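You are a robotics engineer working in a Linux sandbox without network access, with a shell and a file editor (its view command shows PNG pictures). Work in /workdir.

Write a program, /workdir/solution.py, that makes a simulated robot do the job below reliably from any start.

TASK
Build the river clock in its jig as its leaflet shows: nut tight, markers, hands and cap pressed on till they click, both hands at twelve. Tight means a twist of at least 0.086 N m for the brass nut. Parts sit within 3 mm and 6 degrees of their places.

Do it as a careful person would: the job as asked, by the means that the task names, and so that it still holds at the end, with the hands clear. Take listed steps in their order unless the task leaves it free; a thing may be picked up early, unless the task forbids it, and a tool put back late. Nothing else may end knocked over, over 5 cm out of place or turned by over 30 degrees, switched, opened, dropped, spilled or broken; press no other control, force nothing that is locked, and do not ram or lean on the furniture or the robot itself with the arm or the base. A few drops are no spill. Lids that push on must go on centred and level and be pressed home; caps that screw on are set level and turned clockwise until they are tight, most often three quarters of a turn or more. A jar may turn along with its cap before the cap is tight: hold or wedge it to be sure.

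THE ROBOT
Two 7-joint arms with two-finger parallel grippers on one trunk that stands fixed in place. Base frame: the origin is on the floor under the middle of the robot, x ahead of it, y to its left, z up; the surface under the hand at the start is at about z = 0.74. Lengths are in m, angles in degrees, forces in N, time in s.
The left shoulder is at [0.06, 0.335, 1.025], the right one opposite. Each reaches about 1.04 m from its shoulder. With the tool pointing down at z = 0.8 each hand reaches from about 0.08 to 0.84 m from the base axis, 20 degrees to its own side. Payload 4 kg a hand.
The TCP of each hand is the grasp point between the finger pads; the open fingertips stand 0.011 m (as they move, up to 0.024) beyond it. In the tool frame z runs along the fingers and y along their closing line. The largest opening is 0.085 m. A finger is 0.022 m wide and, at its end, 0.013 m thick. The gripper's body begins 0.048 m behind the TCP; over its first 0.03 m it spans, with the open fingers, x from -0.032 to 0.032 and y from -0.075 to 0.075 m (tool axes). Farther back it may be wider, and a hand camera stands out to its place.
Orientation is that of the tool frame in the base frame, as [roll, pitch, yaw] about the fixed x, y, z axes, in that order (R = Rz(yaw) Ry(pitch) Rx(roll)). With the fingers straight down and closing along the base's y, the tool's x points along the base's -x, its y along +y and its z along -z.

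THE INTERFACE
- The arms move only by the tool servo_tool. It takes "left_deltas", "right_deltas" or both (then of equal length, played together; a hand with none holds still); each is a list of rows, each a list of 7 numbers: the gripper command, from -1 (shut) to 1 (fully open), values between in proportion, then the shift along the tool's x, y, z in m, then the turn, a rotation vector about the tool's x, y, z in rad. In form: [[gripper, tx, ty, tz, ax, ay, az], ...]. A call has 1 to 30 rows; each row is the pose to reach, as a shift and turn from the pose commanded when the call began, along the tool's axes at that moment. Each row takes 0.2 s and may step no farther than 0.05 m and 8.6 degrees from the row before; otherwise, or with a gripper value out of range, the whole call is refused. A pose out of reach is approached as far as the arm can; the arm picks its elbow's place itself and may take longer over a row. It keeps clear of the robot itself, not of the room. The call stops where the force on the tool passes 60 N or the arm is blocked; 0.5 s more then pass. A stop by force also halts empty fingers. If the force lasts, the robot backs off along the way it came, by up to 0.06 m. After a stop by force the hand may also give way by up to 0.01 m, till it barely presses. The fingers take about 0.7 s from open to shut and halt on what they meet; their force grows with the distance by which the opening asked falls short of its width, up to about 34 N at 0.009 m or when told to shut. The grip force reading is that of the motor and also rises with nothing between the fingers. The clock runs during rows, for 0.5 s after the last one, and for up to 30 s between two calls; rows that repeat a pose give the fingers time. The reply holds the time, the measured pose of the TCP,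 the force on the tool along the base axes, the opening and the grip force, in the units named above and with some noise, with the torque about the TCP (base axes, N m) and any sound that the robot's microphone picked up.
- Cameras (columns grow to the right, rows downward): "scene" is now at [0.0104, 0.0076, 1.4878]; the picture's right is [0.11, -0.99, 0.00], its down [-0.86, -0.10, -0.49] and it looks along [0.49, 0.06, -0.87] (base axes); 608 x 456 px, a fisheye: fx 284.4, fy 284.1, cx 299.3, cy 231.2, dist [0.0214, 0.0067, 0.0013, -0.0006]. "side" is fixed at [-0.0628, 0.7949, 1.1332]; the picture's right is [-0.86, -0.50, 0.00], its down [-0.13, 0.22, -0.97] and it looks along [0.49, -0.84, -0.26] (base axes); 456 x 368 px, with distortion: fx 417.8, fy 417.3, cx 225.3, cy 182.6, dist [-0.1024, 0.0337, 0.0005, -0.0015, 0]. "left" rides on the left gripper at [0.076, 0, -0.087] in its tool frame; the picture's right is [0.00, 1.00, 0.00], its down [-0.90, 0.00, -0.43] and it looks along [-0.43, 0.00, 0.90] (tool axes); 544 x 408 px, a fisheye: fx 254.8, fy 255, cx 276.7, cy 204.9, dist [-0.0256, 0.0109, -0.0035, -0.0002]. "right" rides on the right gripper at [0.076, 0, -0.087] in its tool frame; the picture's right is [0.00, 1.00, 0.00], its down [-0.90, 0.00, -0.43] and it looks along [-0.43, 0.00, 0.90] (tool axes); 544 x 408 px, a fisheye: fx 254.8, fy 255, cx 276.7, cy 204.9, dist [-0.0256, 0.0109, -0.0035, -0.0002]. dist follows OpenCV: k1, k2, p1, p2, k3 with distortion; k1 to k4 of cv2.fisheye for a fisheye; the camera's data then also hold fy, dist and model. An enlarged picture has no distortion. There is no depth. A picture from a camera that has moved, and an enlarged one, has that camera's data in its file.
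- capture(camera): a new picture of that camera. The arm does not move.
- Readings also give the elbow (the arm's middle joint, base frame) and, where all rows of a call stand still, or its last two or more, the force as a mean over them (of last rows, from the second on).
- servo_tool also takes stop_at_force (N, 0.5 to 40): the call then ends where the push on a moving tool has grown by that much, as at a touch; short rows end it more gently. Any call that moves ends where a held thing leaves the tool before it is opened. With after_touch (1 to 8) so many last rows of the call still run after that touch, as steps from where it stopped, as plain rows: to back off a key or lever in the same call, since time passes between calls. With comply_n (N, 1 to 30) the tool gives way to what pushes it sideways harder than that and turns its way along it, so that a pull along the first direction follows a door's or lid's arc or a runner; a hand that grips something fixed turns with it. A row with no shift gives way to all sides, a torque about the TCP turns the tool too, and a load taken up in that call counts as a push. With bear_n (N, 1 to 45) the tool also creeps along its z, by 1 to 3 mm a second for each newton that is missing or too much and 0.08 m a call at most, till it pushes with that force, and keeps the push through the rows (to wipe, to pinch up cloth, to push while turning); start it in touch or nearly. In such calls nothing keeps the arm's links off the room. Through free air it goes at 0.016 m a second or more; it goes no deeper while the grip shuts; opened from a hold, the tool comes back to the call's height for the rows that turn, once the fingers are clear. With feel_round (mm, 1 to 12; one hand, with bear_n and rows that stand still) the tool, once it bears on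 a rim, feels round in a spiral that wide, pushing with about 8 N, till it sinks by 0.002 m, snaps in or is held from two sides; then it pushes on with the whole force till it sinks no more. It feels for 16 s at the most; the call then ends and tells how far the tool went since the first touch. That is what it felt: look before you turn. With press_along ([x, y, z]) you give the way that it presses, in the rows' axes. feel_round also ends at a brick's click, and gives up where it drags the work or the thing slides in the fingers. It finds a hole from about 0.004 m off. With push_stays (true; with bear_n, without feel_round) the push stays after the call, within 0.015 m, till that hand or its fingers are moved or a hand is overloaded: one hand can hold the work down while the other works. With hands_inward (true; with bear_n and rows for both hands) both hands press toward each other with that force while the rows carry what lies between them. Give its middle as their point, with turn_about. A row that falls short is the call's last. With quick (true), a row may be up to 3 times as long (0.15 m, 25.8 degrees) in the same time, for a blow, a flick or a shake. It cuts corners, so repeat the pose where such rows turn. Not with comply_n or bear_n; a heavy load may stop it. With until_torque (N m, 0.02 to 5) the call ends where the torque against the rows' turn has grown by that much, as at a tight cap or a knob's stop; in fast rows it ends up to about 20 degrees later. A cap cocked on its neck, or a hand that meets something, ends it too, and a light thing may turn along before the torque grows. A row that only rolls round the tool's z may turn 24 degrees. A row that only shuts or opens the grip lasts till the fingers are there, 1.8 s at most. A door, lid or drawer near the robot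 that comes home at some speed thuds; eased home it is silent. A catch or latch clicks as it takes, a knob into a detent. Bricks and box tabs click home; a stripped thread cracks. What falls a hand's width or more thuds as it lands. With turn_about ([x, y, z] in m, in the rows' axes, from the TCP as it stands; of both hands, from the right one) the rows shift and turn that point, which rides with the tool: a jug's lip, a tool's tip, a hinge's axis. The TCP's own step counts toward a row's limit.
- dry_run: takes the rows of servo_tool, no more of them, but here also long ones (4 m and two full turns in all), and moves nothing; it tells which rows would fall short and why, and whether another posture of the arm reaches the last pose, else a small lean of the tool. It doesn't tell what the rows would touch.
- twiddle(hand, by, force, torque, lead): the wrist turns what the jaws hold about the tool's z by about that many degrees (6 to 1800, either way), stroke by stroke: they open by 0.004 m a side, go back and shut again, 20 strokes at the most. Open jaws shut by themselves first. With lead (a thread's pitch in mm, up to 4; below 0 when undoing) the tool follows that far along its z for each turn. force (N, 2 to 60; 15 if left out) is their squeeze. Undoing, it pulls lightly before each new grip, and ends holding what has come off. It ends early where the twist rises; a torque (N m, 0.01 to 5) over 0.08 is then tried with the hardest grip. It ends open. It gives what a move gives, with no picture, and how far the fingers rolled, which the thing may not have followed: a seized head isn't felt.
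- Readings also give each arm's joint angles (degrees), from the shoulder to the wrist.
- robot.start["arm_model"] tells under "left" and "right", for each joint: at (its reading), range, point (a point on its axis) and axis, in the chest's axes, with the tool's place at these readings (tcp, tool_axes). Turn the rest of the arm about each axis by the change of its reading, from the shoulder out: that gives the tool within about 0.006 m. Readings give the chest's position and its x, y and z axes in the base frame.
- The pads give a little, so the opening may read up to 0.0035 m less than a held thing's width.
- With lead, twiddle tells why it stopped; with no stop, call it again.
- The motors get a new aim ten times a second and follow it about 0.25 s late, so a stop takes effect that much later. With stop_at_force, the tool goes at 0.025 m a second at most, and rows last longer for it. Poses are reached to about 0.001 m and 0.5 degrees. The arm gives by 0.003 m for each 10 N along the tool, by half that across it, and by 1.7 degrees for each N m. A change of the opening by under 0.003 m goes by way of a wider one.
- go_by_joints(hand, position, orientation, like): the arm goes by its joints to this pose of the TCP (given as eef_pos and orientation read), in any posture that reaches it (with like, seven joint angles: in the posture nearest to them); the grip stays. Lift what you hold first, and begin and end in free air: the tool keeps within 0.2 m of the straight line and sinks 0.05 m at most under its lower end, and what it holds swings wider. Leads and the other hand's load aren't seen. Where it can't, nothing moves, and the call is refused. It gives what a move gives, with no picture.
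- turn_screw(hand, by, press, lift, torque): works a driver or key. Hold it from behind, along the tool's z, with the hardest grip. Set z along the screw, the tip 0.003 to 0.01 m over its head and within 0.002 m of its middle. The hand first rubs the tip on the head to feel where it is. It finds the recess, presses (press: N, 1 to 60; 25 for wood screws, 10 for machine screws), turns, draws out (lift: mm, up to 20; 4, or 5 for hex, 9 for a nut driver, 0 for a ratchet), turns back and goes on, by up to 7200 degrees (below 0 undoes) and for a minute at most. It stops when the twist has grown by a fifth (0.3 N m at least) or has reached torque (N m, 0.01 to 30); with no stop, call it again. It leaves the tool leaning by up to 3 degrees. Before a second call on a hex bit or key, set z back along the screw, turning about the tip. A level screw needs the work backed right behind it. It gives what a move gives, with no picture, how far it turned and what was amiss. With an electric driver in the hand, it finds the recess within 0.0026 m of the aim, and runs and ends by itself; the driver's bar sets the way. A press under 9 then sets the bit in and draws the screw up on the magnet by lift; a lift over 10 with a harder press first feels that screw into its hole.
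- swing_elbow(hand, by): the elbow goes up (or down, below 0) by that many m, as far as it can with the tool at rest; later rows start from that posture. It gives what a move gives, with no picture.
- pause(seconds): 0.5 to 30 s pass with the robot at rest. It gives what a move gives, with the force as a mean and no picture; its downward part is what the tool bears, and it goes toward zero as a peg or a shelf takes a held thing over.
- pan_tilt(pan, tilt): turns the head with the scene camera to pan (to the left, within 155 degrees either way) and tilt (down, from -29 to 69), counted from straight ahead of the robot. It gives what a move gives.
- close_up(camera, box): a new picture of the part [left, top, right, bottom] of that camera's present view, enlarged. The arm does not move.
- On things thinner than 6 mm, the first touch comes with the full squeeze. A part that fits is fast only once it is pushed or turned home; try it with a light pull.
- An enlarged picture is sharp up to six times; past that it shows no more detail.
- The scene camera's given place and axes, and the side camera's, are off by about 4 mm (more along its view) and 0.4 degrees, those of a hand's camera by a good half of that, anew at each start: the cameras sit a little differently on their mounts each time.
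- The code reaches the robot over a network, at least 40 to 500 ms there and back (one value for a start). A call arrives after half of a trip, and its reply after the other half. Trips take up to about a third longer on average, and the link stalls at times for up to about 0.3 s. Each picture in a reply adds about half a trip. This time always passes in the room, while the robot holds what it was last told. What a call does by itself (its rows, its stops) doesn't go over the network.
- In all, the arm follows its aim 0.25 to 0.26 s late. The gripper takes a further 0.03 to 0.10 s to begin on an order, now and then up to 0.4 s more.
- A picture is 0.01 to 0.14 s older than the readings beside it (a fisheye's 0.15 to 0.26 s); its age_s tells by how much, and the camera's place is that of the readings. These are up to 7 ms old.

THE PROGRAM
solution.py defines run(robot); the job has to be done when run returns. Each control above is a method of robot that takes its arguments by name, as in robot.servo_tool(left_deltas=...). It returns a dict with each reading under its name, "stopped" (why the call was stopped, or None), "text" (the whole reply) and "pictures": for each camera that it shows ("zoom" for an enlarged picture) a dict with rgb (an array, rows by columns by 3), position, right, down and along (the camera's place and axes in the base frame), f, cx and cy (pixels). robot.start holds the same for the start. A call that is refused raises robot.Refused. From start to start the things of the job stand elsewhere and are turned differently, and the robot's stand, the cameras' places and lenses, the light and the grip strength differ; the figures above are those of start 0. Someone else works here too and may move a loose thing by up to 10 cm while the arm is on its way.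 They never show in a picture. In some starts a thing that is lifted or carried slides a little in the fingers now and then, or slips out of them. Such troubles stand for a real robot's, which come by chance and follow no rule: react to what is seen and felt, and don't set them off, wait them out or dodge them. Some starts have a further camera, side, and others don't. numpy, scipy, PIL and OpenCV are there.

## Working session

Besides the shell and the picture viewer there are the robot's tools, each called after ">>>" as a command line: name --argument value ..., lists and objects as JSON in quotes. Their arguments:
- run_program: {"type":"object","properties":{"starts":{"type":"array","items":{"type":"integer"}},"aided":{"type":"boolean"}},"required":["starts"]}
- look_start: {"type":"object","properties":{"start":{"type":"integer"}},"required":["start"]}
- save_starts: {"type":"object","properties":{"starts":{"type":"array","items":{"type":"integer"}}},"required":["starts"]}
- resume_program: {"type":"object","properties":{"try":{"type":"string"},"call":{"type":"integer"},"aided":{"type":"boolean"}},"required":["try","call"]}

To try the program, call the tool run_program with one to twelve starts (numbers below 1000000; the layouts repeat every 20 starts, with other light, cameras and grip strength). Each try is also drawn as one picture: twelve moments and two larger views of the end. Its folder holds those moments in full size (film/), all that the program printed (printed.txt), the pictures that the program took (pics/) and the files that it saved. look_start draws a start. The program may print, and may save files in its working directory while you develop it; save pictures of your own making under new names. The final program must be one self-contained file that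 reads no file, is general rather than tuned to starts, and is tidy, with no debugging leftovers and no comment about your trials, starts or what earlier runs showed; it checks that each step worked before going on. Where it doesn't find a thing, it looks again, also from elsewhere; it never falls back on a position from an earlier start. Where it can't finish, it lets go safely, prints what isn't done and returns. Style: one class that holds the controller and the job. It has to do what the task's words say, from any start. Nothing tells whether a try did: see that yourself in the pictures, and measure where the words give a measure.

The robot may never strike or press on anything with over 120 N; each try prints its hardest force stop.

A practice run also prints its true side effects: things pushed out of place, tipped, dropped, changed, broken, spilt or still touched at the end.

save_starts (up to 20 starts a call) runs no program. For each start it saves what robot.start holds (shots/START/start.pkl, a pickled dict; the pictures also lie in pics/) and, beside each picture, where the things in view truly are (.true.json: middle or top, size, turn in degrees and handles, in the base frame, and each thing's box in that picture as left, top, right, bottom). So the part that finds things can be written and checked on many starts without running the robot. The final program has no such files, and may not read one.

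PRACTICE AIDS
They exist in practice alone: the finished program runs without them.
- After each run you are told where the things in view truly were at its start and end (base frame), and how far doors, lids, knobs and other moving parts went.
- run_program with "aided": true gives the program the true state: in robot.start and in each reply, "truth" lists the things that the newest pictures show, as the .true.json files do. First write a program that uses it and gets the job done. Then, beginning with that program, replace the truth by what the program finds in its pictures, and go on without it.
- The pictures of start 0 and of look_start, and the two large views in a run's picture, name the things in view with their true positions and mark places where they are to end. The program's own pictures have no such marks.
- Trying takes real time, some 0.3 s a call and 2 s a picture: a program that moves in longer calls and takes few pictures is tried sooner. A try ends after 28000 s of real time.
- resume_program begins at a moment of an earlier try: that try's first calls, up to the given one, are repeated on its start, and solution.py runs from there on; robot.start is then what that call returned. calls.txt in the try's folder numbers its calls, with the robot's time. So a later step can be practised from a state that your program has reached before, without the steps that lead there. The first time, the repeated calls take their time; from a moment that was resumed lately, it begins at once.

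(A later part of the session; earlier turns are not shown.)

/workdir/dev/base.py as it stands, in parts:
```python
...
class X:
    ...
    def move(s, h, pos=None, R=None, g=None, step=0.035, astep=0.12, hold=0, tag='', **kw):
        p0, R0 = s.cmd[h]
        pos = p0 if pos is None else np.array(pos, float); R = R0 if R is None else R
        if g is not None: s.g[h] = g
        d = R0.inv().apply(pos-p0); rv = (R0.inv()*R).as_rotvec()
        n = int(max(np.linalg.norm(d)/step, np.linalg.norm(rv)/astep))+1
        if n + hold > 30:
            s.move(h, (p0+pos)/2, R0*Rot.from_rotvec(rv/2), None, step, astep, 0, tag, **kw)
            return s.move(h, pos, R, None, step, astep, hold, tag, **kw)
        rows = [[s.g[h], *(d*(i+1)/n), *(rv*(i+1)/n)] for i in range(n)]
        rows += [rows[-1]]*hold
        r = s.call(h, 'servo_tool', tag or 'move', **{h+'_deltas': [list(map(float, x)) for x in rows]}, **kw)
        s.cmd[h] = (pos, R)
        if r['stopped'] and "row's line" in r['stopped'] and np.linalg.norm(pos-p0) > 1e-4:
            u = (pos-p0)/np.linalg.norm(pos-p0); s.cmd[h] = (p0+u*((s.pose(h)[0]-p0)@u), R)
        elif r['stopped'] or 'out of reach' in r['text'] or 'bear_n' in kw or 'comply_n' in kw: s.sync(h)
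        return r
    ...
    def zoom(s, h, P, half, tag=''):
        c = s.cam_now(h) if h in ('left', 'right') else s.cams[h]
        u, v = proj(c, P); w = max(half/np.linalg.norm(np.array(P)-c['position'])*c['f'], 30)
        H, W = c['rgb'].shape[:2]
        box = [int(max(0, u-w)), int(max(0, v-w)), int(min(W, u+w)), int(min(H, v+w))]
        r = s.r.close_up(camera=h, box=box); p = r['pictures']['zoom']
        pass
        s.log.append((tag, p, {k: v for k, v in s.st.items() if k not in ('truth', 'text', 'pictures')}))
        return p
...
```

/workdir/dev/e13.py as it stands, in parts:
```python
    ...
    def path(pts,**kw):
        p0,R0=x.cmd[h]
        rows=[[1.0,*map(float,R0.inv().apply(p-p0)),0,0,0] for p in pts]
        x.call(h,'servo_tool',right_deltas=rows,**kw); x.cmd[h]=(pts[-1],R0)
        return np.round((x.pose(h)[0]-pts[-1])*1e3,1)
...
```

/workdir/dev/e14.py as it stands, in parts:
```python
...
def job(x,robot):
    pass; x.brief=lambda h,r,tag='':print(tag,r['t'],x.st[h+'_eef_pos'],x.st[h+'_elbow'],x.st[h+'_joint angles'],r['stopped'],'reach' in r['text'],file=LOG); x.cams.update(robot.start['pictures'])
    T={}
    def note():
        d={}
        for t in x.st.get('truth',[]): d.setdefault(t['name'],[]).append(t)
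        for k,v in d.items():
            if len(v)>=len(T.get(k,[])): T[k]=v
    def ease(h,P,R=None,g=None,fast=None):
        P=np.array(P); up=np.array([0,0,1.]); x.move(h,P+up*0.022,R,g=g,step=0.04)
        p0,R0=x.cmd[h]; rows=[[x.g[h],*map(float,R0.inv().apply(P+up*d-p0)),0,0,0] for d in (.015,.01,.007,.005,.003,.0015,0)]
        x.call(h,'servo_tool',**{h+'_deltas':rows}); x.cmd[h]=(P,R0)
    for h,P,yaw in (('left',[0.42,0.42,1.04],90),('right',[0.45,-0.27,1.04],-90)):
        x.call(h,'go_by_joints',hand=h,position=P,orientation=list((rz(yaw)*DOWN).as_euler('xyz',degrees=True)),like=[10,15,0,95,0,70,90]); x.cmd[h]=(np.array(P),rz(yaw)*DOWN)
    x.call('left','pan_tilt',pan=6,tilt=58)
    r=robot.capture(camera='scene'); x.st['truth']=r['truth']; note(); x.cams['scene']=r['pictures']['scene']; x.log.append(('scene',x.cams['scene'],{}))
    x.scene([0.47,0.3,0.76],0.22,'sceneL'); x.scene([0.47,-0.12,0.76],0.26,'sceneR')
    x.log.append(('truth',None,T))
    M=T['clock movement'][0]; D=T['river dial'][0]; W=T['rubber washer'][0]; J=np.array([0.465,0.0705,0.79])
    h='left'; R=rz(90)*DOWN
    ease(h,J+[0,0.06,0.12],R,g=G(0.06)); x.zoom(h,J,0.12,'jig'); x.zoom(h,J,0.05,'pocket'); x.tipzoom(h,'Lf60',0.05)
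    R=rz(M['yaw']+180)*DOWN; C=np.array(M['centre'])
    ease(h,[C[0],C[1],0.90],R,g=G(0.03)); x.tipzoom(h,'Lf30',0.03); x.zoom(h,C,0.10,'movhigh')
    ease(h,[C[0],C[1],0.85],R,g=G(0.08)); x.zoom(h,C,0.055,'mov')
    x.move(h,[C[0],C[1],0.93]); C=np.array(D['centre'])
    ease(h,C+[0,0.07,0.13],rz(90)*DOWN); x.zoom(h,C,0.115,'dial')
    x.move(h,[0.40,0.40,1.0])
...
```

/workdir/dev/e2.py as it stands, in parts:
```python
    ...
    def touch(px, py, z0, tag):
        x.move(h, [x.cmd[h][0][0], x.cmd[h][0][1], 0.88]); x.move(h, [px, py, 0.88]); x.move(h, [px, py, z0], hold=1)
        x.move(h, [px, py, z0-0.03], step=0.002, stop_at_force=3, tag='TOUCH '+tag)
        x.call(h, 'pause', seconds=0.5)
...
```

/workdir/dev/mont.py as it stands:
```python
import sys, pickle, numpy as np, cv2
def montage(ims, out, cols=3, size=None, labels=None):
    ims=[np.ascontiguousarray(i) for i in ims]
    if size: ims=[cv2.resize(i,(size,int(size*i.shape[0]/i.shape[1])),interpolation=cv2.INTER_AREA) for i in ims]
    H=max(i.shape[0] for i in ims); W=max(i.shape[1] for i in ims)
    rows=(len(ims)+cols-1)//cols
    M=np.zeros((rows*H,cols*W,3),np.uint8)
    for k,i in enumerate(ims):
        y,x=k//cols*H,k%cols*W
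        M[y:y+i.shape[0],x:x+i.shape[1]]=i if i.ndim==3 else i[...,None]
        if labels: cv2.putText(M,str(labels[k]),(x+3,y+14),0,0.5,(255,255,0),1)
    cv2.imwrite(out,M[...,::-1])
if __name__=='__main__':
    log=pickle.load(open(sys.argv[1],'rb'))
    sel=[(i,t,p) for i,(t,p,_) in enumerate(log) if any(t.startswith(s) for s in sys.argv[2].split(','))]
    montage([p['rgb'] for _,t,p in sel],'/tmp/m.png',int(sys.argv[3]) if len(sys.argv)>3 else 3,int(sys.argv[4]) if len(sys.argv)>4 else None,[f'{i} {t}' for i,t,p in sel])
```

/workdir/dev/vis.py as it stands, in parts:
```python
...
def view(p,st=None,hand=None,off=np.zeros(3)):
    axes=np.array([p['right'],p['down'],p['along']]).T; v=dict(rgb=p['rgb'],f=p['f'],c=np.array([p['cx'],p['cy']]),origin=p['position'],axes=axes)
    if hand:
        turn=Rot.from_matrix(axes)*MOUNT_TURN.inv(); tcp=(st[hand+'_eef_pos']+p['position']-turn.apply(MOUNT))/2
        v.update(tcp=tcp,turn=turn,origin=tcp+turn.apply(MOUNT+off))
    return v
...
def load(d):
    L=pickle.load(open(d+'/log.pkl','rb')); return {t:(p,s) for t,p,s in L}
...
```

```bash
mkdir -p /workdir/dev && cd /workdir && cat > dev/clock.py <<'E'
"""Build the river clock in its jig, step by step as its leaflet shows.

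The left hand sets the movement and the dial, the right hand all the small parts. Things are
first spotted in a top view of the bench, then measured by fitting their outlines to close-ups
of a hand camera, and at last set home by touch.

Lengths are in m and angles in degrees. The pose of a thing is [x, y, z, yaw]; the yaw of the
jig and of the dial points to twelve o'clock. The yaw of a tool is that of its x axis.
"""

import itertools
from functools import partial
from types import SimpleNamespace

import cv2
import numpy as np
from scipy import ndimage
from scipy.spatial.transform import Rotation

MM = 0.001
UP = np.array([0.0, 0.0, 1.0])
TRIES = 5

# The robot.
FULL_OPENING = 0.085
CAMERA_PLACE = np.array([0.076, 0.0, -0.087])
CAMERA_TURN = Rotation.from_euler("zy", [90, -25.5], degrees=True)
INWARD = {"left": -90, "right": 90}
PARKING = {"left": (0.42, 0.42, 1.04), "right": (0.45, -0.27, 1.04)}
ELBOW_UP = [10, 15, 0, 95, 0, 70, 90]

# Heights of the bench and of what stands on it.
BENCH = 0.74
TRAY = BENCH + 16 * MM
POCKET = BENCH + 49 * MM
RISER = BENCH + 50 * MM
POSTS = BENCH + 68 * MM
FACE = BENCH + 86 * MM
SHAFT_TIP = BENCH + 113 * MM
CRUISE = BENCH + 175 * MM

# Sizes of the large parts.
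CASE_WIDTH, CASE_HEIGHT, BUSH_WIDTH = 56 * MM, 16 * MM, 8 * MM
DIAL_RADIUS, DIAL_THICKNESS, HOUR_RADIUS = 90 * MM, 18 * MM, 63 * MM
RISER_RADIUS, DIAL_GRIP_RADIUS = 55 * MM, 87 * MM
NUT_TORQUE, NUT_LEAD = 0.13, 1.0

# The least score of an outline that counts as found.
FOUND = 0.25


def small_part(looks, blade=(), **millimetres):
    """Describe a small part.

    looks: its length, width (mm), brightness and redness in a top view of its tray
    blade: half width, shoulder and tip of a clock hand (mm)
    radius, wall, bore, stem: its shape; seat: height of its underside over the bench once home
    bite: height of the gripping fingertips over its underside
    entry: how near to its seat it must be to have found its hole or shaft
    """
    sizes = {name: size * MM for name, size in {"bore": 0, "stem": 0, **millimetres}.items()}
    sizes["seat"] += BENCH
    return SimpleNamespace(looks=np.array(looks), blade=np.array(blade) * MM, **sizes)


RUBBER = small_part((29, 27, -0.8, 0.05), radius=14, wall=3, bore=4.25, seat=65, bite=-1.5,
                    entry=5)
STEEL = small_part((25, 24, 0.3, 0.1), radius=11.5, wall=2, bore=4.25, seat=86, bite=-1.5,
                   entry=5)
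NUT = small_part((24, 21, -0.1, 1.25), radius=9.4, wall=6, bore=4.25, seat=88, bite=2, entry=9)
BRASS = small_part((20, 18, 0.0, 1.3), radius=8, wall=5.5, stem=10, seat=86, bite=1.5, entry=8)
MAPLE = small_part((16, 14.5, 0.45, 0.45), radius=6, wall=5.5, stem=10, seat=86, bite=1.5,
                   entry=8)
HOUR = small_part((47, 18, 0.6, 0.1), (5.3, 29, 37.8), radius=6.7, wall=6.5, bore=2.8,
                  seat=95.3, bite=1, entry=4)
MINUTE = small_part((60, 18, 0.6, 0.1), (3.9, 43, 51.5), radius=6.7, wall=6.5, bore=2.0,
                    seat=102.2, bite=1, entry=4)
CAP = small_part((17.5, 14, -0.15, 1.05), radius=6.3, wall=6.3, seat=108.3, bite=1.5, entry=3)


# --- Geometry ------------------------------------------------------------------------------------

def tool(yaw, roll=180):
    """The orientation of a tool: fingers down at a roll of 180, level at 90."""
    return Rotation.from_euler("xyz", [roll, 0, yaw], degrees=True)


def yawed(angle):
    return Rotation.from_euler("z", angle, degrees=True)


def toward(angle):
    return yawed(angle).apply([1.0, 0.0, 0.0])


def bearing(vector):
    return float(np.degrees(np.arctan2(vector[1], vector[0])))


def wrap(angle, period=360):
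    return (angle + period / 2) % period - period / 2


def at(point, z):
    """The point at another height."""
    return np.array([point[0], point[1], z])


def apart(a, b):
    """The level distance between two points."""
    return float(np.hypot(a[0] - b[0], a[1] - b[1]))


def outside(point, low, high):
    """The level distance of a point from the rectangle between two corners."""
    return apart(point, np.clip(point[:2], low, high))


def fingertip(opening):
    """How far the fingertips stand beyond the TCP at an opening."""
    return np.sqrt(0.057 ** 2 - (opening / 2 - 0.0055) ** 2) - 0.0324


def line(start, end, step):
    """Evenly spaced tool poses that lead from one pose to another."""
    shift, turn = end[0] - start[0], (start[1].inv() * end[1]).as_rotvec()
    count = int(max(np.linalg.norm(shift) / step, np.linalg.norm(turn) / 0.125)) + 1
    return [(start[0] + shift * share, start[1] * Rotation.from_rotvec(turn * share))
            for share in np.arange(1, count + 1) / count]


# --- Outlines: rows of a point and the direction of the edge there, in a thing's own frame -------

def arc(radius, z, centre=(0, 0), first=0, last=360, count=40):
    angle = np.radians(first + (last - first) * (np.arange(count) + 0.5) / count)
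    cos, sin, zero = np.cos(angle), np.sin(angle), np.zeros(count)
    points = np.stack([centre[0] + radius * cos, centre[1] + radius * sin, z + zero], 1)
    return np.stack([points, np.stack([-sin, cos, zero], 1)], 1)


def chain(corners, count=8):
    corners = np.array(corners, float)
    share = (np.arange(count)[:, None] + 0.5) / count
    return np.concatenate([
        np.stack([a + (b - a) * share, np.tile((b - a) / np.linalg.norm(b - a), (count, 1))], 1)
        for a, b in zip(corners, corners[1:])])


def frame(near, far, side, z):
    return chain([(near, -side, z), (far, -side, z), (far, side, z), (near, side, z),
                  (near, -side, z)], 12)


def jig_outline():
    posts = [arc(7 * MM, 67 * MM, (49.5 * MM * x, 49.5 * MM * y), count=10)
             for x in (-1, 1) for y in (-1, 1)]
    rims = [frame(-half, half, half, 54 * MM) for half in (28.7 * MM, 37.8 * MM)]
    return np.concatenate([frame(-99.5 * MM, 80.5 * MM, 85 * MM, 16 * MM), *rims, *posts])


def case_outline(eye):
    """The movement's black case against its ground, as seen from eye."""
    half, sides = CASE_WIDTH / 2, []
    for angle in (0, 90, 180, 270):
        z = 0 if eye @ toward(angle) > half else CASE_HEIGHT
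        sides.append(chain(yawed(angle).apply([(half, -half, z), (half, half, z)]), 16))
    return np.concatenate(sides)


def hole_radius(hour):
    return 3.65 * MM if hour % 3 else 5 * MM


def dial_outline(holes=True):
    edges = [arc(DIAL_RADIUS, 0, first=-150, last=150, count=60),
             chain([(-79 * MM, -42 * MM, 0), (-79 * MM, 42 * MM, 0)], 20)]
    if holes:
        edges += [arc(hole_radius(hour), 0, HOUR_RADIUS * toward(-30 * hour), count=8)
                  for hour in range(12)]
    return np.concatenate(edges)


def part_outline(part, eye):
    """A small part as seen from eye."""
    if part.blade.size:
        half, shoulder, tip = part.blade
        corners = [(part.radius, half), (shoulder, half), (tip, 0), (shoulder, -half),
                   (part.radius, -half)]
        edges = [arc(part.radius, part.wall, count=24), chain([(*c, 3 * MM) for c in corners])]
    else:
        near = bearing(eye)
        edges = [arc(part.radius, part.wall, first=near + 90, last=near + 270, count=24),
                 arc(part.radius, 0, first=near - 90, last=near + 90, count=16)]
    if part.bore:
        edges.append(arc(part.bore, part.wall, count=16))
    return np.concatenate(edges)


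def finger_outline(opening):
    """The pads' ends in the tool frame."""
    inner, z, half = opening / 2 - 0.4 * MM, fingertip(opening) - 2.5 * MM, 11 * MM
    outer = inner + 7.5 * MM
    return np.concatenate([
        chain([(half, side * outer, z - 5 * MM), (half, side * outer, z), (half, side * inner, z),
               (-half, side * inner, z), (-half, side * inner, z - 18 * MM)])
        for side in (-1, 1)])


# --- Pictures ------------------------------------------------------------------------------------

def project(view, points):
    """The pixels of points in a close-up."""
    ray = (points - view.origin) @ view.axes
    return (view.centre + view.f * ray[..., :2] / np.maximum(ray[..., 2:], MM)).astype("f4")


def placed(outline, poses):
    """Both ends of every small piece of an outline, for every pose."""
    x, y, z = np.moveaxis(np.stack([outline[:, 0], outline[:, 0] + outline[:, 1] * MM], 1), -1, 0)
    yaw = np.radians(poses[:, 3, None, None])
    cos, sin = np.cos(yaw), np.sin(yaw)
    turned = np.stack([cos * x - sin * y, sin * x + cos * y, z + 0 * yaw], -1)
    return turned + poses[:, None, None, :3]


def edge_scores(view, tensor, outline, poses):
    """How well the picture's edges run along the outline, for every pose."""
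    ends = project(view, placed(outline, poses))
    way = ends[:, :, 1] - ends[:, :, 0]
    u, v = np.moveaxis(way / (np.linalg.norm(way, axis=-1, keepdims=True) + 1e-9), -1, 0)
    sample = cv2.remap(tensor, np.ascontiguousarray(ends[:, :, 0]), None, cv2.INTER_LINEAR)
    uu, uv, vv = np.moveaxis(sample, -1, 0)
    along = uu * u * u + 2 * uv * u * v + vv * v * v
    across, along = np.sqrt(np.abs(uu + vv - along)), np.sqrt(np.abs(along))
    return (across / (across + 0.06) - along / (along + 0.06)).mean(1)


def fit(view, outline, guess, spans, step):
    """The pose within spans of a guess at which an outline fits a view best, and its score."""
    best, spans = np.array(guess, float), np.array(spans, float)
    pixels = view.f / ((best[:3] + outline[:, 0].mean(0) - view.origin) @ view.axes[:, 2])
    unit = np.array([1, 1, 1, np.degrees(1 / np.hypot(*outline[:, 0, :2].T).max())])
    image = np.log(view.rgb.astype("f4") + 12)
    while True:
        blur = max(1.2, 0.7 * step * pixels)
        soft = cv2.GaussianBlur(image, (0, 0), blur)
        du, dv = (cv2.Sobel(soft, -1, *order, scale=blur / 8) for order in ((1, 0), (0, 1)))
        tensor = np.dstack([(du * du).mean(2), (du * dv).mean(2), (dv * dv).mean(2)])
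        counts = np.ceil(spans / (step * unit) - 1e-6).astype(int)
        grid = np.array(list(itertools.product(*(range(-n, n + 1) for n in counts))))
        poses = best + grid * step * unit
        batches = np.array_split(poses, len(poses) * len(outline) // 100000 + 1)
        scores = np.concatenate([edge_scores(view, tensor, outline, batch) for batch in batches])
        best = poses[scores.argmax()]
        if step * pixels < 0.5 or step < 0.1 * MM:
            return best, float(scores.max())
        spans, step = (spans > 0) * unit * step, step / 2


def fit_solid(view, outline_from, guess, spans, step):
    """Like fit, for an outline that depends on where in the thing's frame it is seen from."""
    def outline(pose):
        return outline_from(yawed(-pose[3]).apply(view.origin - pose[:3]))

    rough, _ = fit(view, outline(np.array(guess)), guess, spans, step)
    finer = np.where(np.array(spans) > 0, [step, step, step, 3], 0)
    return fit(view, outline(rough), rough, finer, step / 2)


def top_view(views, z):
    """The views joined to a picture of the bench at one height, 1 mm a pixel, and its points."""
    x, y = np.meshgrid(np.arange(0.27, 0.78, MM), np.arange(-0.46, 0.54, MM), indexing="ij")
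    points = np.stack([x, y, np.full_like(x, z)], -1)
    picture, nearest = np.zeros(points.shape, "f4"), np.ones(x.shape)
    for view in views:
        pixels = project(view, points)
        middle = (np.array(view.rgb.shape[1::-1]) - 1) / 2
        off_middle = np.abs(pixels / middle - 1).max(-1)
        better = off_middle < nearest
        picture[better] = cv2.remap(view.rgb, pixels, None, cv2.INTER_LINEAR)[better]
        nearest[better] = off_middle[better]
    return picture + 1, points


def blobs(mask, picture, points, least, most):
    """The patches of a mask with an area (square mm) between two bounds, the largest first."""
    labels, _ = ndimage.label(ndimage.binary_opening(mask, np.ones((4, 4))))
    found = []
    for number, box in enumerate(ndimage.find_objects(labels), 1):
        inside = labels[box] == number
        if least <= inside.sum() <= most:
            spots = points[box][inside]
            middle, sides, angle = cv2.minAreaRect((spots[:, :2] / MM).astype("f4"))
            found.append(SimpleNamespace(
                area=len(spots), centre=at(np.array(middle) * MM, spots[0, 2]),
                length=max(sides) + 1, width=min(sides) + 1,
                yaw=wrap(angle + 90 * (sides[1] > sides[0]), 180),
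                colour=picture[box][inside].mean(0)))
    return sorted(found, key=lambda blob: -blob.area)


def best_view(views, point):
    """The view that has a point nearest to its middle."""
    return min(views, key=lambda view: np.abs(
        project(view, point) / view.rgb.shape[1::-1] - 0.5).max())


def spot_jig(views):
    """The jig's rough pose, from its two red pins; None if it isn't seen."""
    picture, points = top_view(views, RISER)
    red, green, blue = np.moveaxis(picture, -1, 0)
    pins = blobs((red > 2.2 * green) & (red > 2.2 * blue), picture, points, 30, 900)
    for a, b in itertools.combinations(pins[:6], 2):
        if 0.04 < apart(a.centre, b.centre) < 0.065:
            yaw = wrap(bearing(a.centre - b.centre) + 90, 180)
            guess = at((a.centre + b.centre) / 2 + 84 * MM * toward(yaw), BENCH)
            pose, score = fit(best_view(views, guess), jig_outline(), [*guess, yaw],
                              [0.015, 0.015, 0, 15], 3 * MM)
            if score > 0.6 * FOUND:
                return pose
    return None


def spot_movement(views):
    """The movement's rough pose, from its black case; None if it isn't seen."""
    picture, points = top_view(views, BENCH + CASE_HEIGHT / 2)
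    red, blue = picture[..., 0], picture[..., 2]
    dark = (picture.max(-1) < 0.6 * np.median(red[red > 1])) & (red < 1.5 * blue) & (red > 1)
    for blob in blobs(dark, picture, points, 1200, 7000):
        guess = at(blob.centre, BENCH)
        pose, score = fit_solid(best_view(views, guess), case_outline, [*guess, blob.yaw],
                                [0.015, 0.015, 0, 45], 3 * MM)
        if score > FOUND:
            return pose
    return None


def fit_dial(view, guess, span):
    """The pose of the dial's face near a point, whichever way it is turned, and its score."""
    rim, _ = fit(view, arc(DIAL_RADIUS, 0), [*guess, 0], [span, span, 0, 0], 3 * MM)
    return fit(view, dial_outline(), rim, [4 * MM, 4 * MM, 0, 180], 2 * MM)


def spot_dial(views):
    """The rough pose of the dial's face, from its blue river; None if it isn't seen."""
    picture, points = top_view(views, RISER + DIAL_THICKNESS)
    river = picture[..., 2] > 1.25 * picture[..., 0] + 10
    for blob in blobs(river, picture, points, 1500, 15000):
        pose, score = fit_dial(best_view(views, blob.centre), blob.centre, 0.04)
        if score > 0.8 * FOUND:
            return pose
    return None


def spot_parts(views):
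    """Everything that lies on the green trays."""
    picture, points = top_view(views, TRAY + 4 * MM)
    red, green, blue = np.moveaxis(picture, -1, 0)
    tray = (green > 1.18 * red) & (green > 1.03 * blue)
    if not tray.any():
        return []
    found = blobs(ndimage.binary_fill_holes(tray) & ~tray, picture, points, 60, 1500)
    shade = np.median(green[tray])
    for blob in found:
        red, _, blue = blob.colour
        blob.looks = np.array([blob.length, blob.width, np.log(red / shade), np.log(red / blue)])
    return found


def unlikeness(blob, part):
    return float(np.linalg.norm((blob.looks - part.looks) / [4, 4, 0.3, 0.3]))


class ClockBuilder:
    """The controller of both arms, and the job."""

    def __init__(self, robot):
        self.robot = robot
        self.state = dict(robot.start)
        self.lens = dict(robot.start["pictures"])
        self.aim = {hand: self.pose(hand) for hand in PARKING}
        self.gap = {hand: FULL_OPENING for hand in PARKING}
        self.taken_from = {}
        self.camera_shift = {camera: np.zeros(3) for camera in ("left", "right", "scene")}
        self.clicks = 0
        self.views, self.stock = [], []
        self.jig = self.axis = self.twelve = None

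    # --- Readings and moves ----------------------------------------------------------------------

    def call(self, control, **arguments):
        reply = getattr(self.robot, control)(**arguments)
        self.state.update(reply)
        self.clicks += any(row.startswith("heard") and ("snap" in row or "click" in row)
                           for row in reply["text"].splitlines())
        return reply

    def pose(self, hand):
        turn = Rotation.from_euler("xyz", self.state[f"{hand}_orientation"], degrees=True)
        return np.array(self.state[f"{hand}_eef_pos"]), turn

    def height(self, hand):
        return self.state[f"{hand}_eef_pos"][2]

    def holds(self, hand, width=None):
        """Whether the fingers are shut on something, or on something of that width."""
        opening = self.state[f"{hand}_opening"]
        fits = opening > 2 * MM if width is None else abs(opening - width) < 2.5 * MM
        return self.gap[hand] == 0 and fits

    def follow(self, hand, poses, **options):
        """Lead the tool through poses; False if it was stopped, which only touch may do."""
        grip = float(np.clip(2 * self.gap[hand] / FULL_OPENING - 1, -1, 1))
        for first in range(0, len(poses), 24):
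            leg = poses[first:first + 24]
            origin, back = self.aim[hand][0], self.aim[hand][1].inv()
            rows = [[grip, *back.apply(place - origin).tolist(),
                     *(back * turn).as_rotvec().tolist()] for place, turn in leg]
            reply = self.call("servo_tool", **{f"{hand}_deltas": rows}, **options)
            self.aim[hand] = leg[-1]
            if reply["stopped"] or "out of reach" in reply["text"]:
                if "row's line" in reply["text"]:
                    self.aim[hand] = self.nearest([(origin, back.inv()), *leg], self.pose(hand)[0])
                else:
                    self.aim[hand] = self.pose(hand)
                if not (options and reply["stopped"]):
                    raise RuntimeError(f"the {hand} arm: {reply['stopped'] or 'out of reach'}")
                return False
        return True

    @staticmethod
    def nearest(poses, point):
        """The pose on a path that is nearest to a point."""
        fine = [pose for a, b in zip(poses, poses[1:]) for pose in line(a, b, 0.2 * MM)]
        return min(fine, key=lambda pose: np.linalg.norm(pose[0] - point))

    def move(self, hand, place, turn=None, step=0.04, **options):
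        end = (np.array(place), self.aim[hand][1] if turn is None else turn)
        return self.follow(hand, line(self.aim[hand], end, step), **options)

    def shift(self, hand, by, step=0.04, **options):
        return self.move(hand, self.aim[hand][0] + by, step=step, **options)

    def grip(self, hand, gap):
        """Set the fingers to a gap; 0 shuts them with their whole force."""
        self.gap[hand] = gap
        self.follow(hand, [self.aim[hand]])

    def settle(self, hand, place, turn=None, via=(), **options):
        """Come down on a place ever more slowly, which is how the arm stands most exactly."""
        turn = self.aim[hand][1] if turn is None else turn
        corners = [self.aim[hand], *via, (place + 22 * MM * UP, turn)]
        poses = [pose for a, b in zip(corners, corners[1:]) for pose in line(a, b, 0.04)]
        poses += [(place + over * MM * UP, turn) for over in (15, 10, 7, 5, 3, 1.5, 0)]
        if not self.follow(hand, poses, **options):
            return False
        here, stands = self.pose(hand)
        slip = (turn.inv() * stands).as_rotvec()
        share = 1 if np.linalg.norm(here - place) > 2 * MM or np.linalg.norm(slip) > 0.02 else 0.5
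        self.aim[hand] = (place + share * (here - place), turn * Rotation.from_rotvec(share * slip))
        return True

    def travel(self, hand, place, turn, gap=None):
        """Go up, across over everything on the bench and down to a place."""
        self.rise(hand, CRUISE)
        if gap is not None:
            self.gap[hand] = gap
        self.settle(hand, place, turn, [(at(place, max(CRUISE, place[2] + 22 * MM)), turn)])

    def rise(self, hand, z):
        """Go straight up to a height, gently at first; open fingers that lie level back off."""
        place, turn = self.aim[hand]
        along = turn.apply(UP)
        if place[2] > z - 5 * MM:
            return
        if along[2] > -0.5 and self.gap[hand] > 0:
            self.shift(hand, -0.05 * along, step=6 * MM)
            place = self.aim[hand][0]
        clear = (at(place, min(z, place[2] + 15 * MM)), turn)
        self.follow(hand, line((place, turn), clear, 5.1 * MM)
                    + line(clear, (at(place, z), turn), 0.025))

    def park(self, hand):
        place, turn = np.array(PARKING[hand]), tool(INWARD[hand])
        if np.linalg.norm(self.aim[hand][0] - place) > 0.02:
            self.rise(hand, CRUISE)
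            self.move(hand, place, turn)

    def probe(self, hand, place, force, step=2.5 * MM):
        """Go over a place and down to it, but no farther than a touch of that force."""
        start, turn = self.aim[hand]
        over = (at(place, start[2] - MM), turn)
        poses = line(self.aim[hand], over, 0.01) + line(over, (place, turn), step)
        return not self.follow(hand, poses, stop_at_force=force)

    def feel(self, hand, force, width=3):
        """Feel round for the hole under what is held; whether it sank or is held there."""
        along = self.aim[hand][1].inv().apply(-UP).round().tolist()
        return not self.follow(hand, [self.aim[hand]] * 3, bear_n=force, feel_round=width,
                               press_along=along)

    def lower(self, hand, place, entry):
        """Bring the TCP down to within entry of a place, feeling for the way where held up."""
        self.probe(hand, place - 4 * MM * UP, 4)
        clicks = self.clicks
        for _ in range(4):
            if self.height(hand) < place[2] + entry or self.clicks > clicks:
                return
            if not (self.holds(hand) and self.feel(hand, 10)):
                break
            if self.height(hand) > place[2] + MM and self.clicks == clicks:
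                self.probe(hand, at(self.aim[hand][0], place[2] - 4 * MM), 4)
        raise RuntimeError("it didn't go down to its seat")

    def take(self, hand, width):
        """Shut the fingers on a thing of that width."""
        self.grip(hand, 0)
        self.taken_from[hand] = (self.aim[hand], width)
        if not self.holds(hand, width):
            self.grip(hand, width + 12 * MM)
            raise RuntimeError("the fingers missed it")

    def put_back(self, hand):
        """Set what the hand holds down where it was taken from, and let go."""
        if self.holds(hand):
            (place, turn), width = self.taken_from[hand]
            self.travel(hand, place + 0.025 * UP, turn)
            self.probe(hand, place - 2 * MM * UP, 4)
            self.grip(hand, width + 12 * MM)

    # --- Looking ---------------------------------------------------------------------------------

    def look(self, camera, point, half):
        """A close-up of what lies within half of a point."""
        lens = self.lens[camera]
        if camera == "scene":
            origin = lens["position"]
            axes = np.array([lens["right"], lens["down"], lens["along"]]).T
        else:
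            tcp, turn = self.pose(camera)
            origin, axes = tcp + turn.apply(CAMERA_PLACE), (turn * CAMERA_TURN).as_matrix()
        ray = (point - origin) @ axes
        aside = np.hypot(*ray[:2]) + 1e-9
        middle = [lens["cx"], lens["cy"]] + lens["f"] * np.arctan2(aside, ray[2]) * ray[:2] / aside
        reach = max(30, lens["f"] * half / np.linalg.norm(ray))
        size = np.array(lens["rgb"].shape[1::-1])
        box = np.r_[np.clip(middle - reach, 0, size - 20), np.clip(middle + reach, 20, size)]
        zoom = self.call("close_up", camera=camera, box=box.astype(int).tolist())["pictures"]["zoom"]
        view = SimpleNamespace(
            rgb=zoom["rgb"], f=zoom["f"], centre=np.array([zoom["cx"], zoom["cy"]]),
            axes=np.array([zoom["right"], zoom["down"], zoom["along"]]).T)
        if camera == "scene":
            view.origin = zoom["position"] + self.camera_shift[camera]
        else:
            view.origin = (origin + zoom["position"]) / 2 + turn.apply(self.camera_shift[camera])
            view.tcp = view.origin - turn.apply(CAMERA_PLACE + self.camera_shift[camera])
            view.in_tool = turn.inv().as_matrix() @ view.axes
        return view

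    def look_down(self, hand, point, over, half, gap=None):
        """A close-up of a point from the hand's camera right above it."""
        place = point + over * UP - CAMERA_PLACE[0] * toward(INWARD[hand])
        self.travel(hand, place, tool(INWARD[hand]), gap)
        return self.look(hand, point, half)

    def calibrate(self, hand):
        """Learn from the sight of its own fingers how the hand's camera sits on its mount."""
        shifts = []
        for gap in (0.06, 0.03):
            self.grip(hand, gap)
            tcp, turn = self.pose(hand)
            view = self.look(hand, tcp + turn.apply(0.02 * UP), gap / 2 + 0.02)
            view.origin, view.axes = CAMERA_PLACE, view.in_tool
            pose, score = fit(view, finger_outline(self.state[f"{hand}_opening"]), [0, 0, 0, 0],
                              [8 * MM, 8 * MM, 8 * MM, 0], MM)
            if score > FOUND:
                shifts.append(-pose[:3])
        if not shifts:
            raise RuntimeError(f"the {hand} camera doesn't show its fingers")
        self.camera_shift[hand] = np.mean(shifts, 0)

    def surveys(self, hand):
        """Views of the bench: the last ones, new ones from the head, then some from the hand."""
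        yield self.views
        for arm in PARKING:
            self.park(arm)
        self.views = [self.look("scene", np.array([0.48, y, TRAY]), 0.22)
                      for y in (0.34, 0.07, -0.2)]
        yield self.views
        side = np.sign(PARKING[hand][1])
        views = [self.look_down(hand, np.array([x, side * y, TRAY]), 0.3, 0.2)
                 for x, y in ((0.4, 0.3), (0.55, 0.3), (0.55, 0.08), (0.4, 0.08))]
        yield views

    # --- The jig and the movement ----------------------------------------------------------------

    def prepare(self):
        """Bring the arms clear of the room and of the head's view, and find the jig."""
        for hand, place in PARKING.items():
            self.call("go_by_joints", hand=hand, position=list(place),
                      orientation=[180, 0, INWARD[hand]], like=ELBOW_UP)
            self.aim[hand] = self.pose(hand)
        self.call("pan_tilt", pan=6, tilt=58)
        self.lens["scene"] = self.call("capture", camera="scene")["pictures"]["scene"]
        for views in self.surveys("left"):
            rough = spot_jig(views) if views else None
            if rough is None:
                continue
            self.look_down("left", at(rough, POCKET), 0.13, 0.12)
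            self.calibrate("left")
            view = self.look("left", at(rough, POCKET), 0.12)
            self.jig, score = fit(view, jig_outline(), rough, [0.025, 0.025, 0, 5], 3 * MM)
            if score > 0.6 * FOUND:
                if views is self.views:
                    self.camera_shift["scene"] += (self.jig - rough)[:3]
                    for view in views:
                        view.origin = view.origin + (self.jig - rough)[:3]
                return
        raise RuntimeError("it isn't to be seen")

    def movement_grip(self, movement, dial):
        """The yaw, width and fingertip height of a grip that has room round the movement."""
        def room(yaw):
            ends = [movement[:3] + reach * toward(yaw + 90) for reach in np.linspace(-.06, .06, 7)]
            return min(min(apart(end, dial) - DIAL_RADIUS - 0.02,
                           outside(yawed(-self.jig[3]).apply(end - self.jig[:3]),
                                   (-0.1, -0.085), (0.08, 0.085))) for end in ends)

        for yaw in wrap(movement[3], 90) + np.array([-90, 0]):
            if room(yaw) > 0:
                return yaw, CASE_WIDTH, BENCH + CASE_HEIGHT / 2
        return wrap(bearing(movement - dial) + 90, 180) - 90, BUSH_WIDTH, BENCH + 22 * MM

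    def fetch_movement(self):
        for views in self.surveys("left"):
            movement, dial = spot_movement(views), spot_dial(views)
            if movement is None or dial is None:
                continue
            yaw, width, z = self.movement_grip(movement, dial)
            self.travel("left", at(movement, BENCH + 0.1), tool(yaw), width + 0.019)
            view = self.look("left", at(movement, BENCH + CASE_HEIGHT), 0.06)
            movement, score = fit_solid(view, case_outline, movement, [0.012, 0.012, 0, 9], 2 * MM)
            if score < 1.3 * FOUND:
                continue
            if width == CASE_WIDTH:
                yaw += wrap(movement[3] - yaw, 90)
            if not self.settle("left", at(movement, z + fingertip(width)), tool(yaw),
                               [(at(movement, BENCH + 0.09), tool(yaw))], stop_at_force=8):
                raise RuntimeError("the fingers met something on their way down")
            self.take("left", width)
            self.shift("left", 0.022 * UP, step=5 * MM)
            overhang = DIAL_RADIUS + 0.05 - apart(movement, dial)
            if overhang > 0:
                self.shift("left", overhang * toward(bearing(movement - dial)), step=0.01)
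            return
        raise RuntimeError("it isn't to be seen")

    def set_movement(self):
        if not self.holds("left"):
            self.fetch_movement()
        (taken, turn), width = self.taken_from["left"]
        yaw = bearing(turn.apply([1, 0, 0]))
        drop = taken[2] - BENCH
        self.travel("left", at(self.jig, POSTS + 0.02 + drop),
                    tool(yaw + wrap(self.jig[3] - yaw, 90)))
        self.lower("left", at(self.jig, POCKET + drop), 2.5 * MM)
        self.grip("left", width + 0.012)
        self.park("left")

    def check_movement(self):
        self.look_down("right", at(self.jig, POCKET), 0.13, 0.12)
        self.calibrate("right")
        view = self.look("right", at(self.jig, POCKET + CASE_HEIGHT), 0.05)
        movement, score = fit_solid(view, case_outline, [*at(self.jig, POCKET), self.jig[3]],
                                    [8 * MM, 8 * MM, 0, 10], 2 * MM)
        if score < FOUND or apart(movement, self.jig) > 2.5 * MM:
            raise RuntimeError("it isn't in the pocket")
        self.axis = movement[:3]

    # --- The dial --------------------------------------------------------------------------------

    def dial_grip(self, dial):
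        """Where on the rim to grip and from which side, both as angles from twelve o'clock.

        The fingers must pass between the jig's posts, the hand must clear the riser while the
        dial goes into the jig, and the arm must reach both places.
        """
        riser = yawed(-self.jig[3]).apply(dial[:3] - self.jig[:3])

        def cost(grip):
            rim, side = grip
            behind = yawed(-side).apply(riser - DIAL_GRIP_RADIUS * toward(rim))
            room = min(outside(behind, (0, -0.046), (0.4, 0.046)),
                       outside(behind, (0.06, -0.095), (0.22, 0))) - RISER_RADIUS
            there, here = side + dial[3], side + self.jig[3]
            return (0.3 * abs(side - rim) + 0.1 * abs(rim - 100) + 1000 * max(0, 0.025 - room)
                    + max(0, 100 - there) + max(0, there - 135) + 10 * max(0, there - 148)
                    + max(0, here - 125))

        return min(((rim, rim + skew) for rim in range(84, 117, 2) for skew in range(-10, 27, 2)),
                   key=cost)

    def fetch_dial(self):
        for views in self.surveys("left"):
            dial = spot_dial(views)
            if dial is None:
                continue
            self.park("right")
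            view = self.look_down("left", dial[:3], 0.13, 0.115, 0.032)
            dial, score = fit_dial(view, dial[:3], 0.015)
            if score < FOUND:
                continue
            dial[3] = wrap(dial[3])
            rim, side = np.array(self.dial_grip(dial)) + dial[3]
            place = at(dial, RISER + 11 * MM) + DIAL_GRIP_RADIUS * toward(rim)
            ready = place + 0.045 * toward(side)
            self.settle("left", ready, tool(side - 90, 97),
                        [(at(ready, CRUISE + 0.05), tool(side - 90)),
                         (at(ready, CRUISE - 0.025), tool(side - 90, 97))])
            if not self.move("left", place, tool(side - 90, 97), step=5 * MM, stop_at_force=5):
                raise RuntimeError("the fingers met something on their way in")
            self.take("left", DIAL_THICKNESS)
            self.move("left", place + 14 * MM * UP, tool(side - 90, 90), step=2.5 * MM)
            self.dial_in_hand = (yawed(90 - side).apply(at(dial, place[2]) - place),
                                 dial[3] + 90 - side)
            return
        raise RuntimeError("it isn't to be seen")

    def set_dial(self):
        if not self.holds("left", DIAL_THICKNESS):
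            self.fetch_dial()
        reach, twist = self.dial_in_hand
        middle = at(self.axis, SHAFT_TIP + 0.015 + DIAL_THICKNESS / 2)
        self.rise("left", middle[2] + 0.022)
        yaw = self.jig[3] - twist
        for _ in range(4):
            self.settle("left", middle - yawed(yaw).apply(reach), tool(yaw, 90))
            face = middle + DIAL_THICKNESS / 2 * UP
            view = self.look_down("right", face, 0.11, 0.115)
            dial, score = fit(view, dial_outline(), [*face, self.jig[3]], [0.02, 0.02, 0, 20], 3 * MM)
            dial, score = fit(view, dial_outline(), dial, [2 * MM, 2 * MM, 6 * MM, 2], MM)
            if score < FOUND:
                raise RuntimeError("it isn't seen in the fingers")
            tcp, turn = self.pose("left")
            stands = bearing(turn.apply([1, 0, 0]))
            reach, twist = yawed(-stands).apply(at(dial, tcp[2]) - tcp), dial[3] - stands
            yaw = self.jig[3] - twist
            if apart(dial, middle) < 2.5 * MM and abs(dial[3] - self.jig[3]) < 1.5:
                break
        self.dial_in_hand = (reach, twist)
        place = middle - yawed(yaw).apply(reach)
        self.move("left", place, tool(yaw, 90), step=2 * MM)
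        self.lower("left", at(place, POSTS + DIAL_THICKNESS / 2), 4 * MM)
        self.grip("left", 0.028)
        self.park("left")

    def check_dial(self, holes=True):
        view = self.look_down("right", at(self.axis, FACE), 0.13, 0.115)
        dial, score = fit(view, dial_outline(holes), [*at(self.axis, FACE), self.jig[3]],
                          [6 * MM, 6 * MM, 4 * MM, 10], 2 * MM)
        if (score < FOUND or apart(dial, self.jig) > 3 * MM or abs(dial[2] - FACE) > 3 * MM
                or abs(dial[3] - self.jig[3]) > 5.5):
            raise RuntimeError("the dial doesn't sit right in the jig")
        self.axis, self.twelve = dial[:3], dial[3]

    # --- The small parts -------------------------------------------------------------------------

    def guesses(self, part):
        """Rough poses of parts of a kind, from ever newer looks at the bench."""
        for number, views in enumerate(self.surveys("right")):
            if number or not self.stock:
                self.stock = spot_parts(views)
            for blob in sorted(self.stock, key=partial(unlikeness, part=part))[:2]:
                if unlikeness(blob, part) < 3:
                    self.stock = [other for other in self.stock if other is not blob]
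                    if part.blade.size:
                        hub = blob.centre - (part.blade[2] - part.radius) / 2 * toward(blob.yaw)
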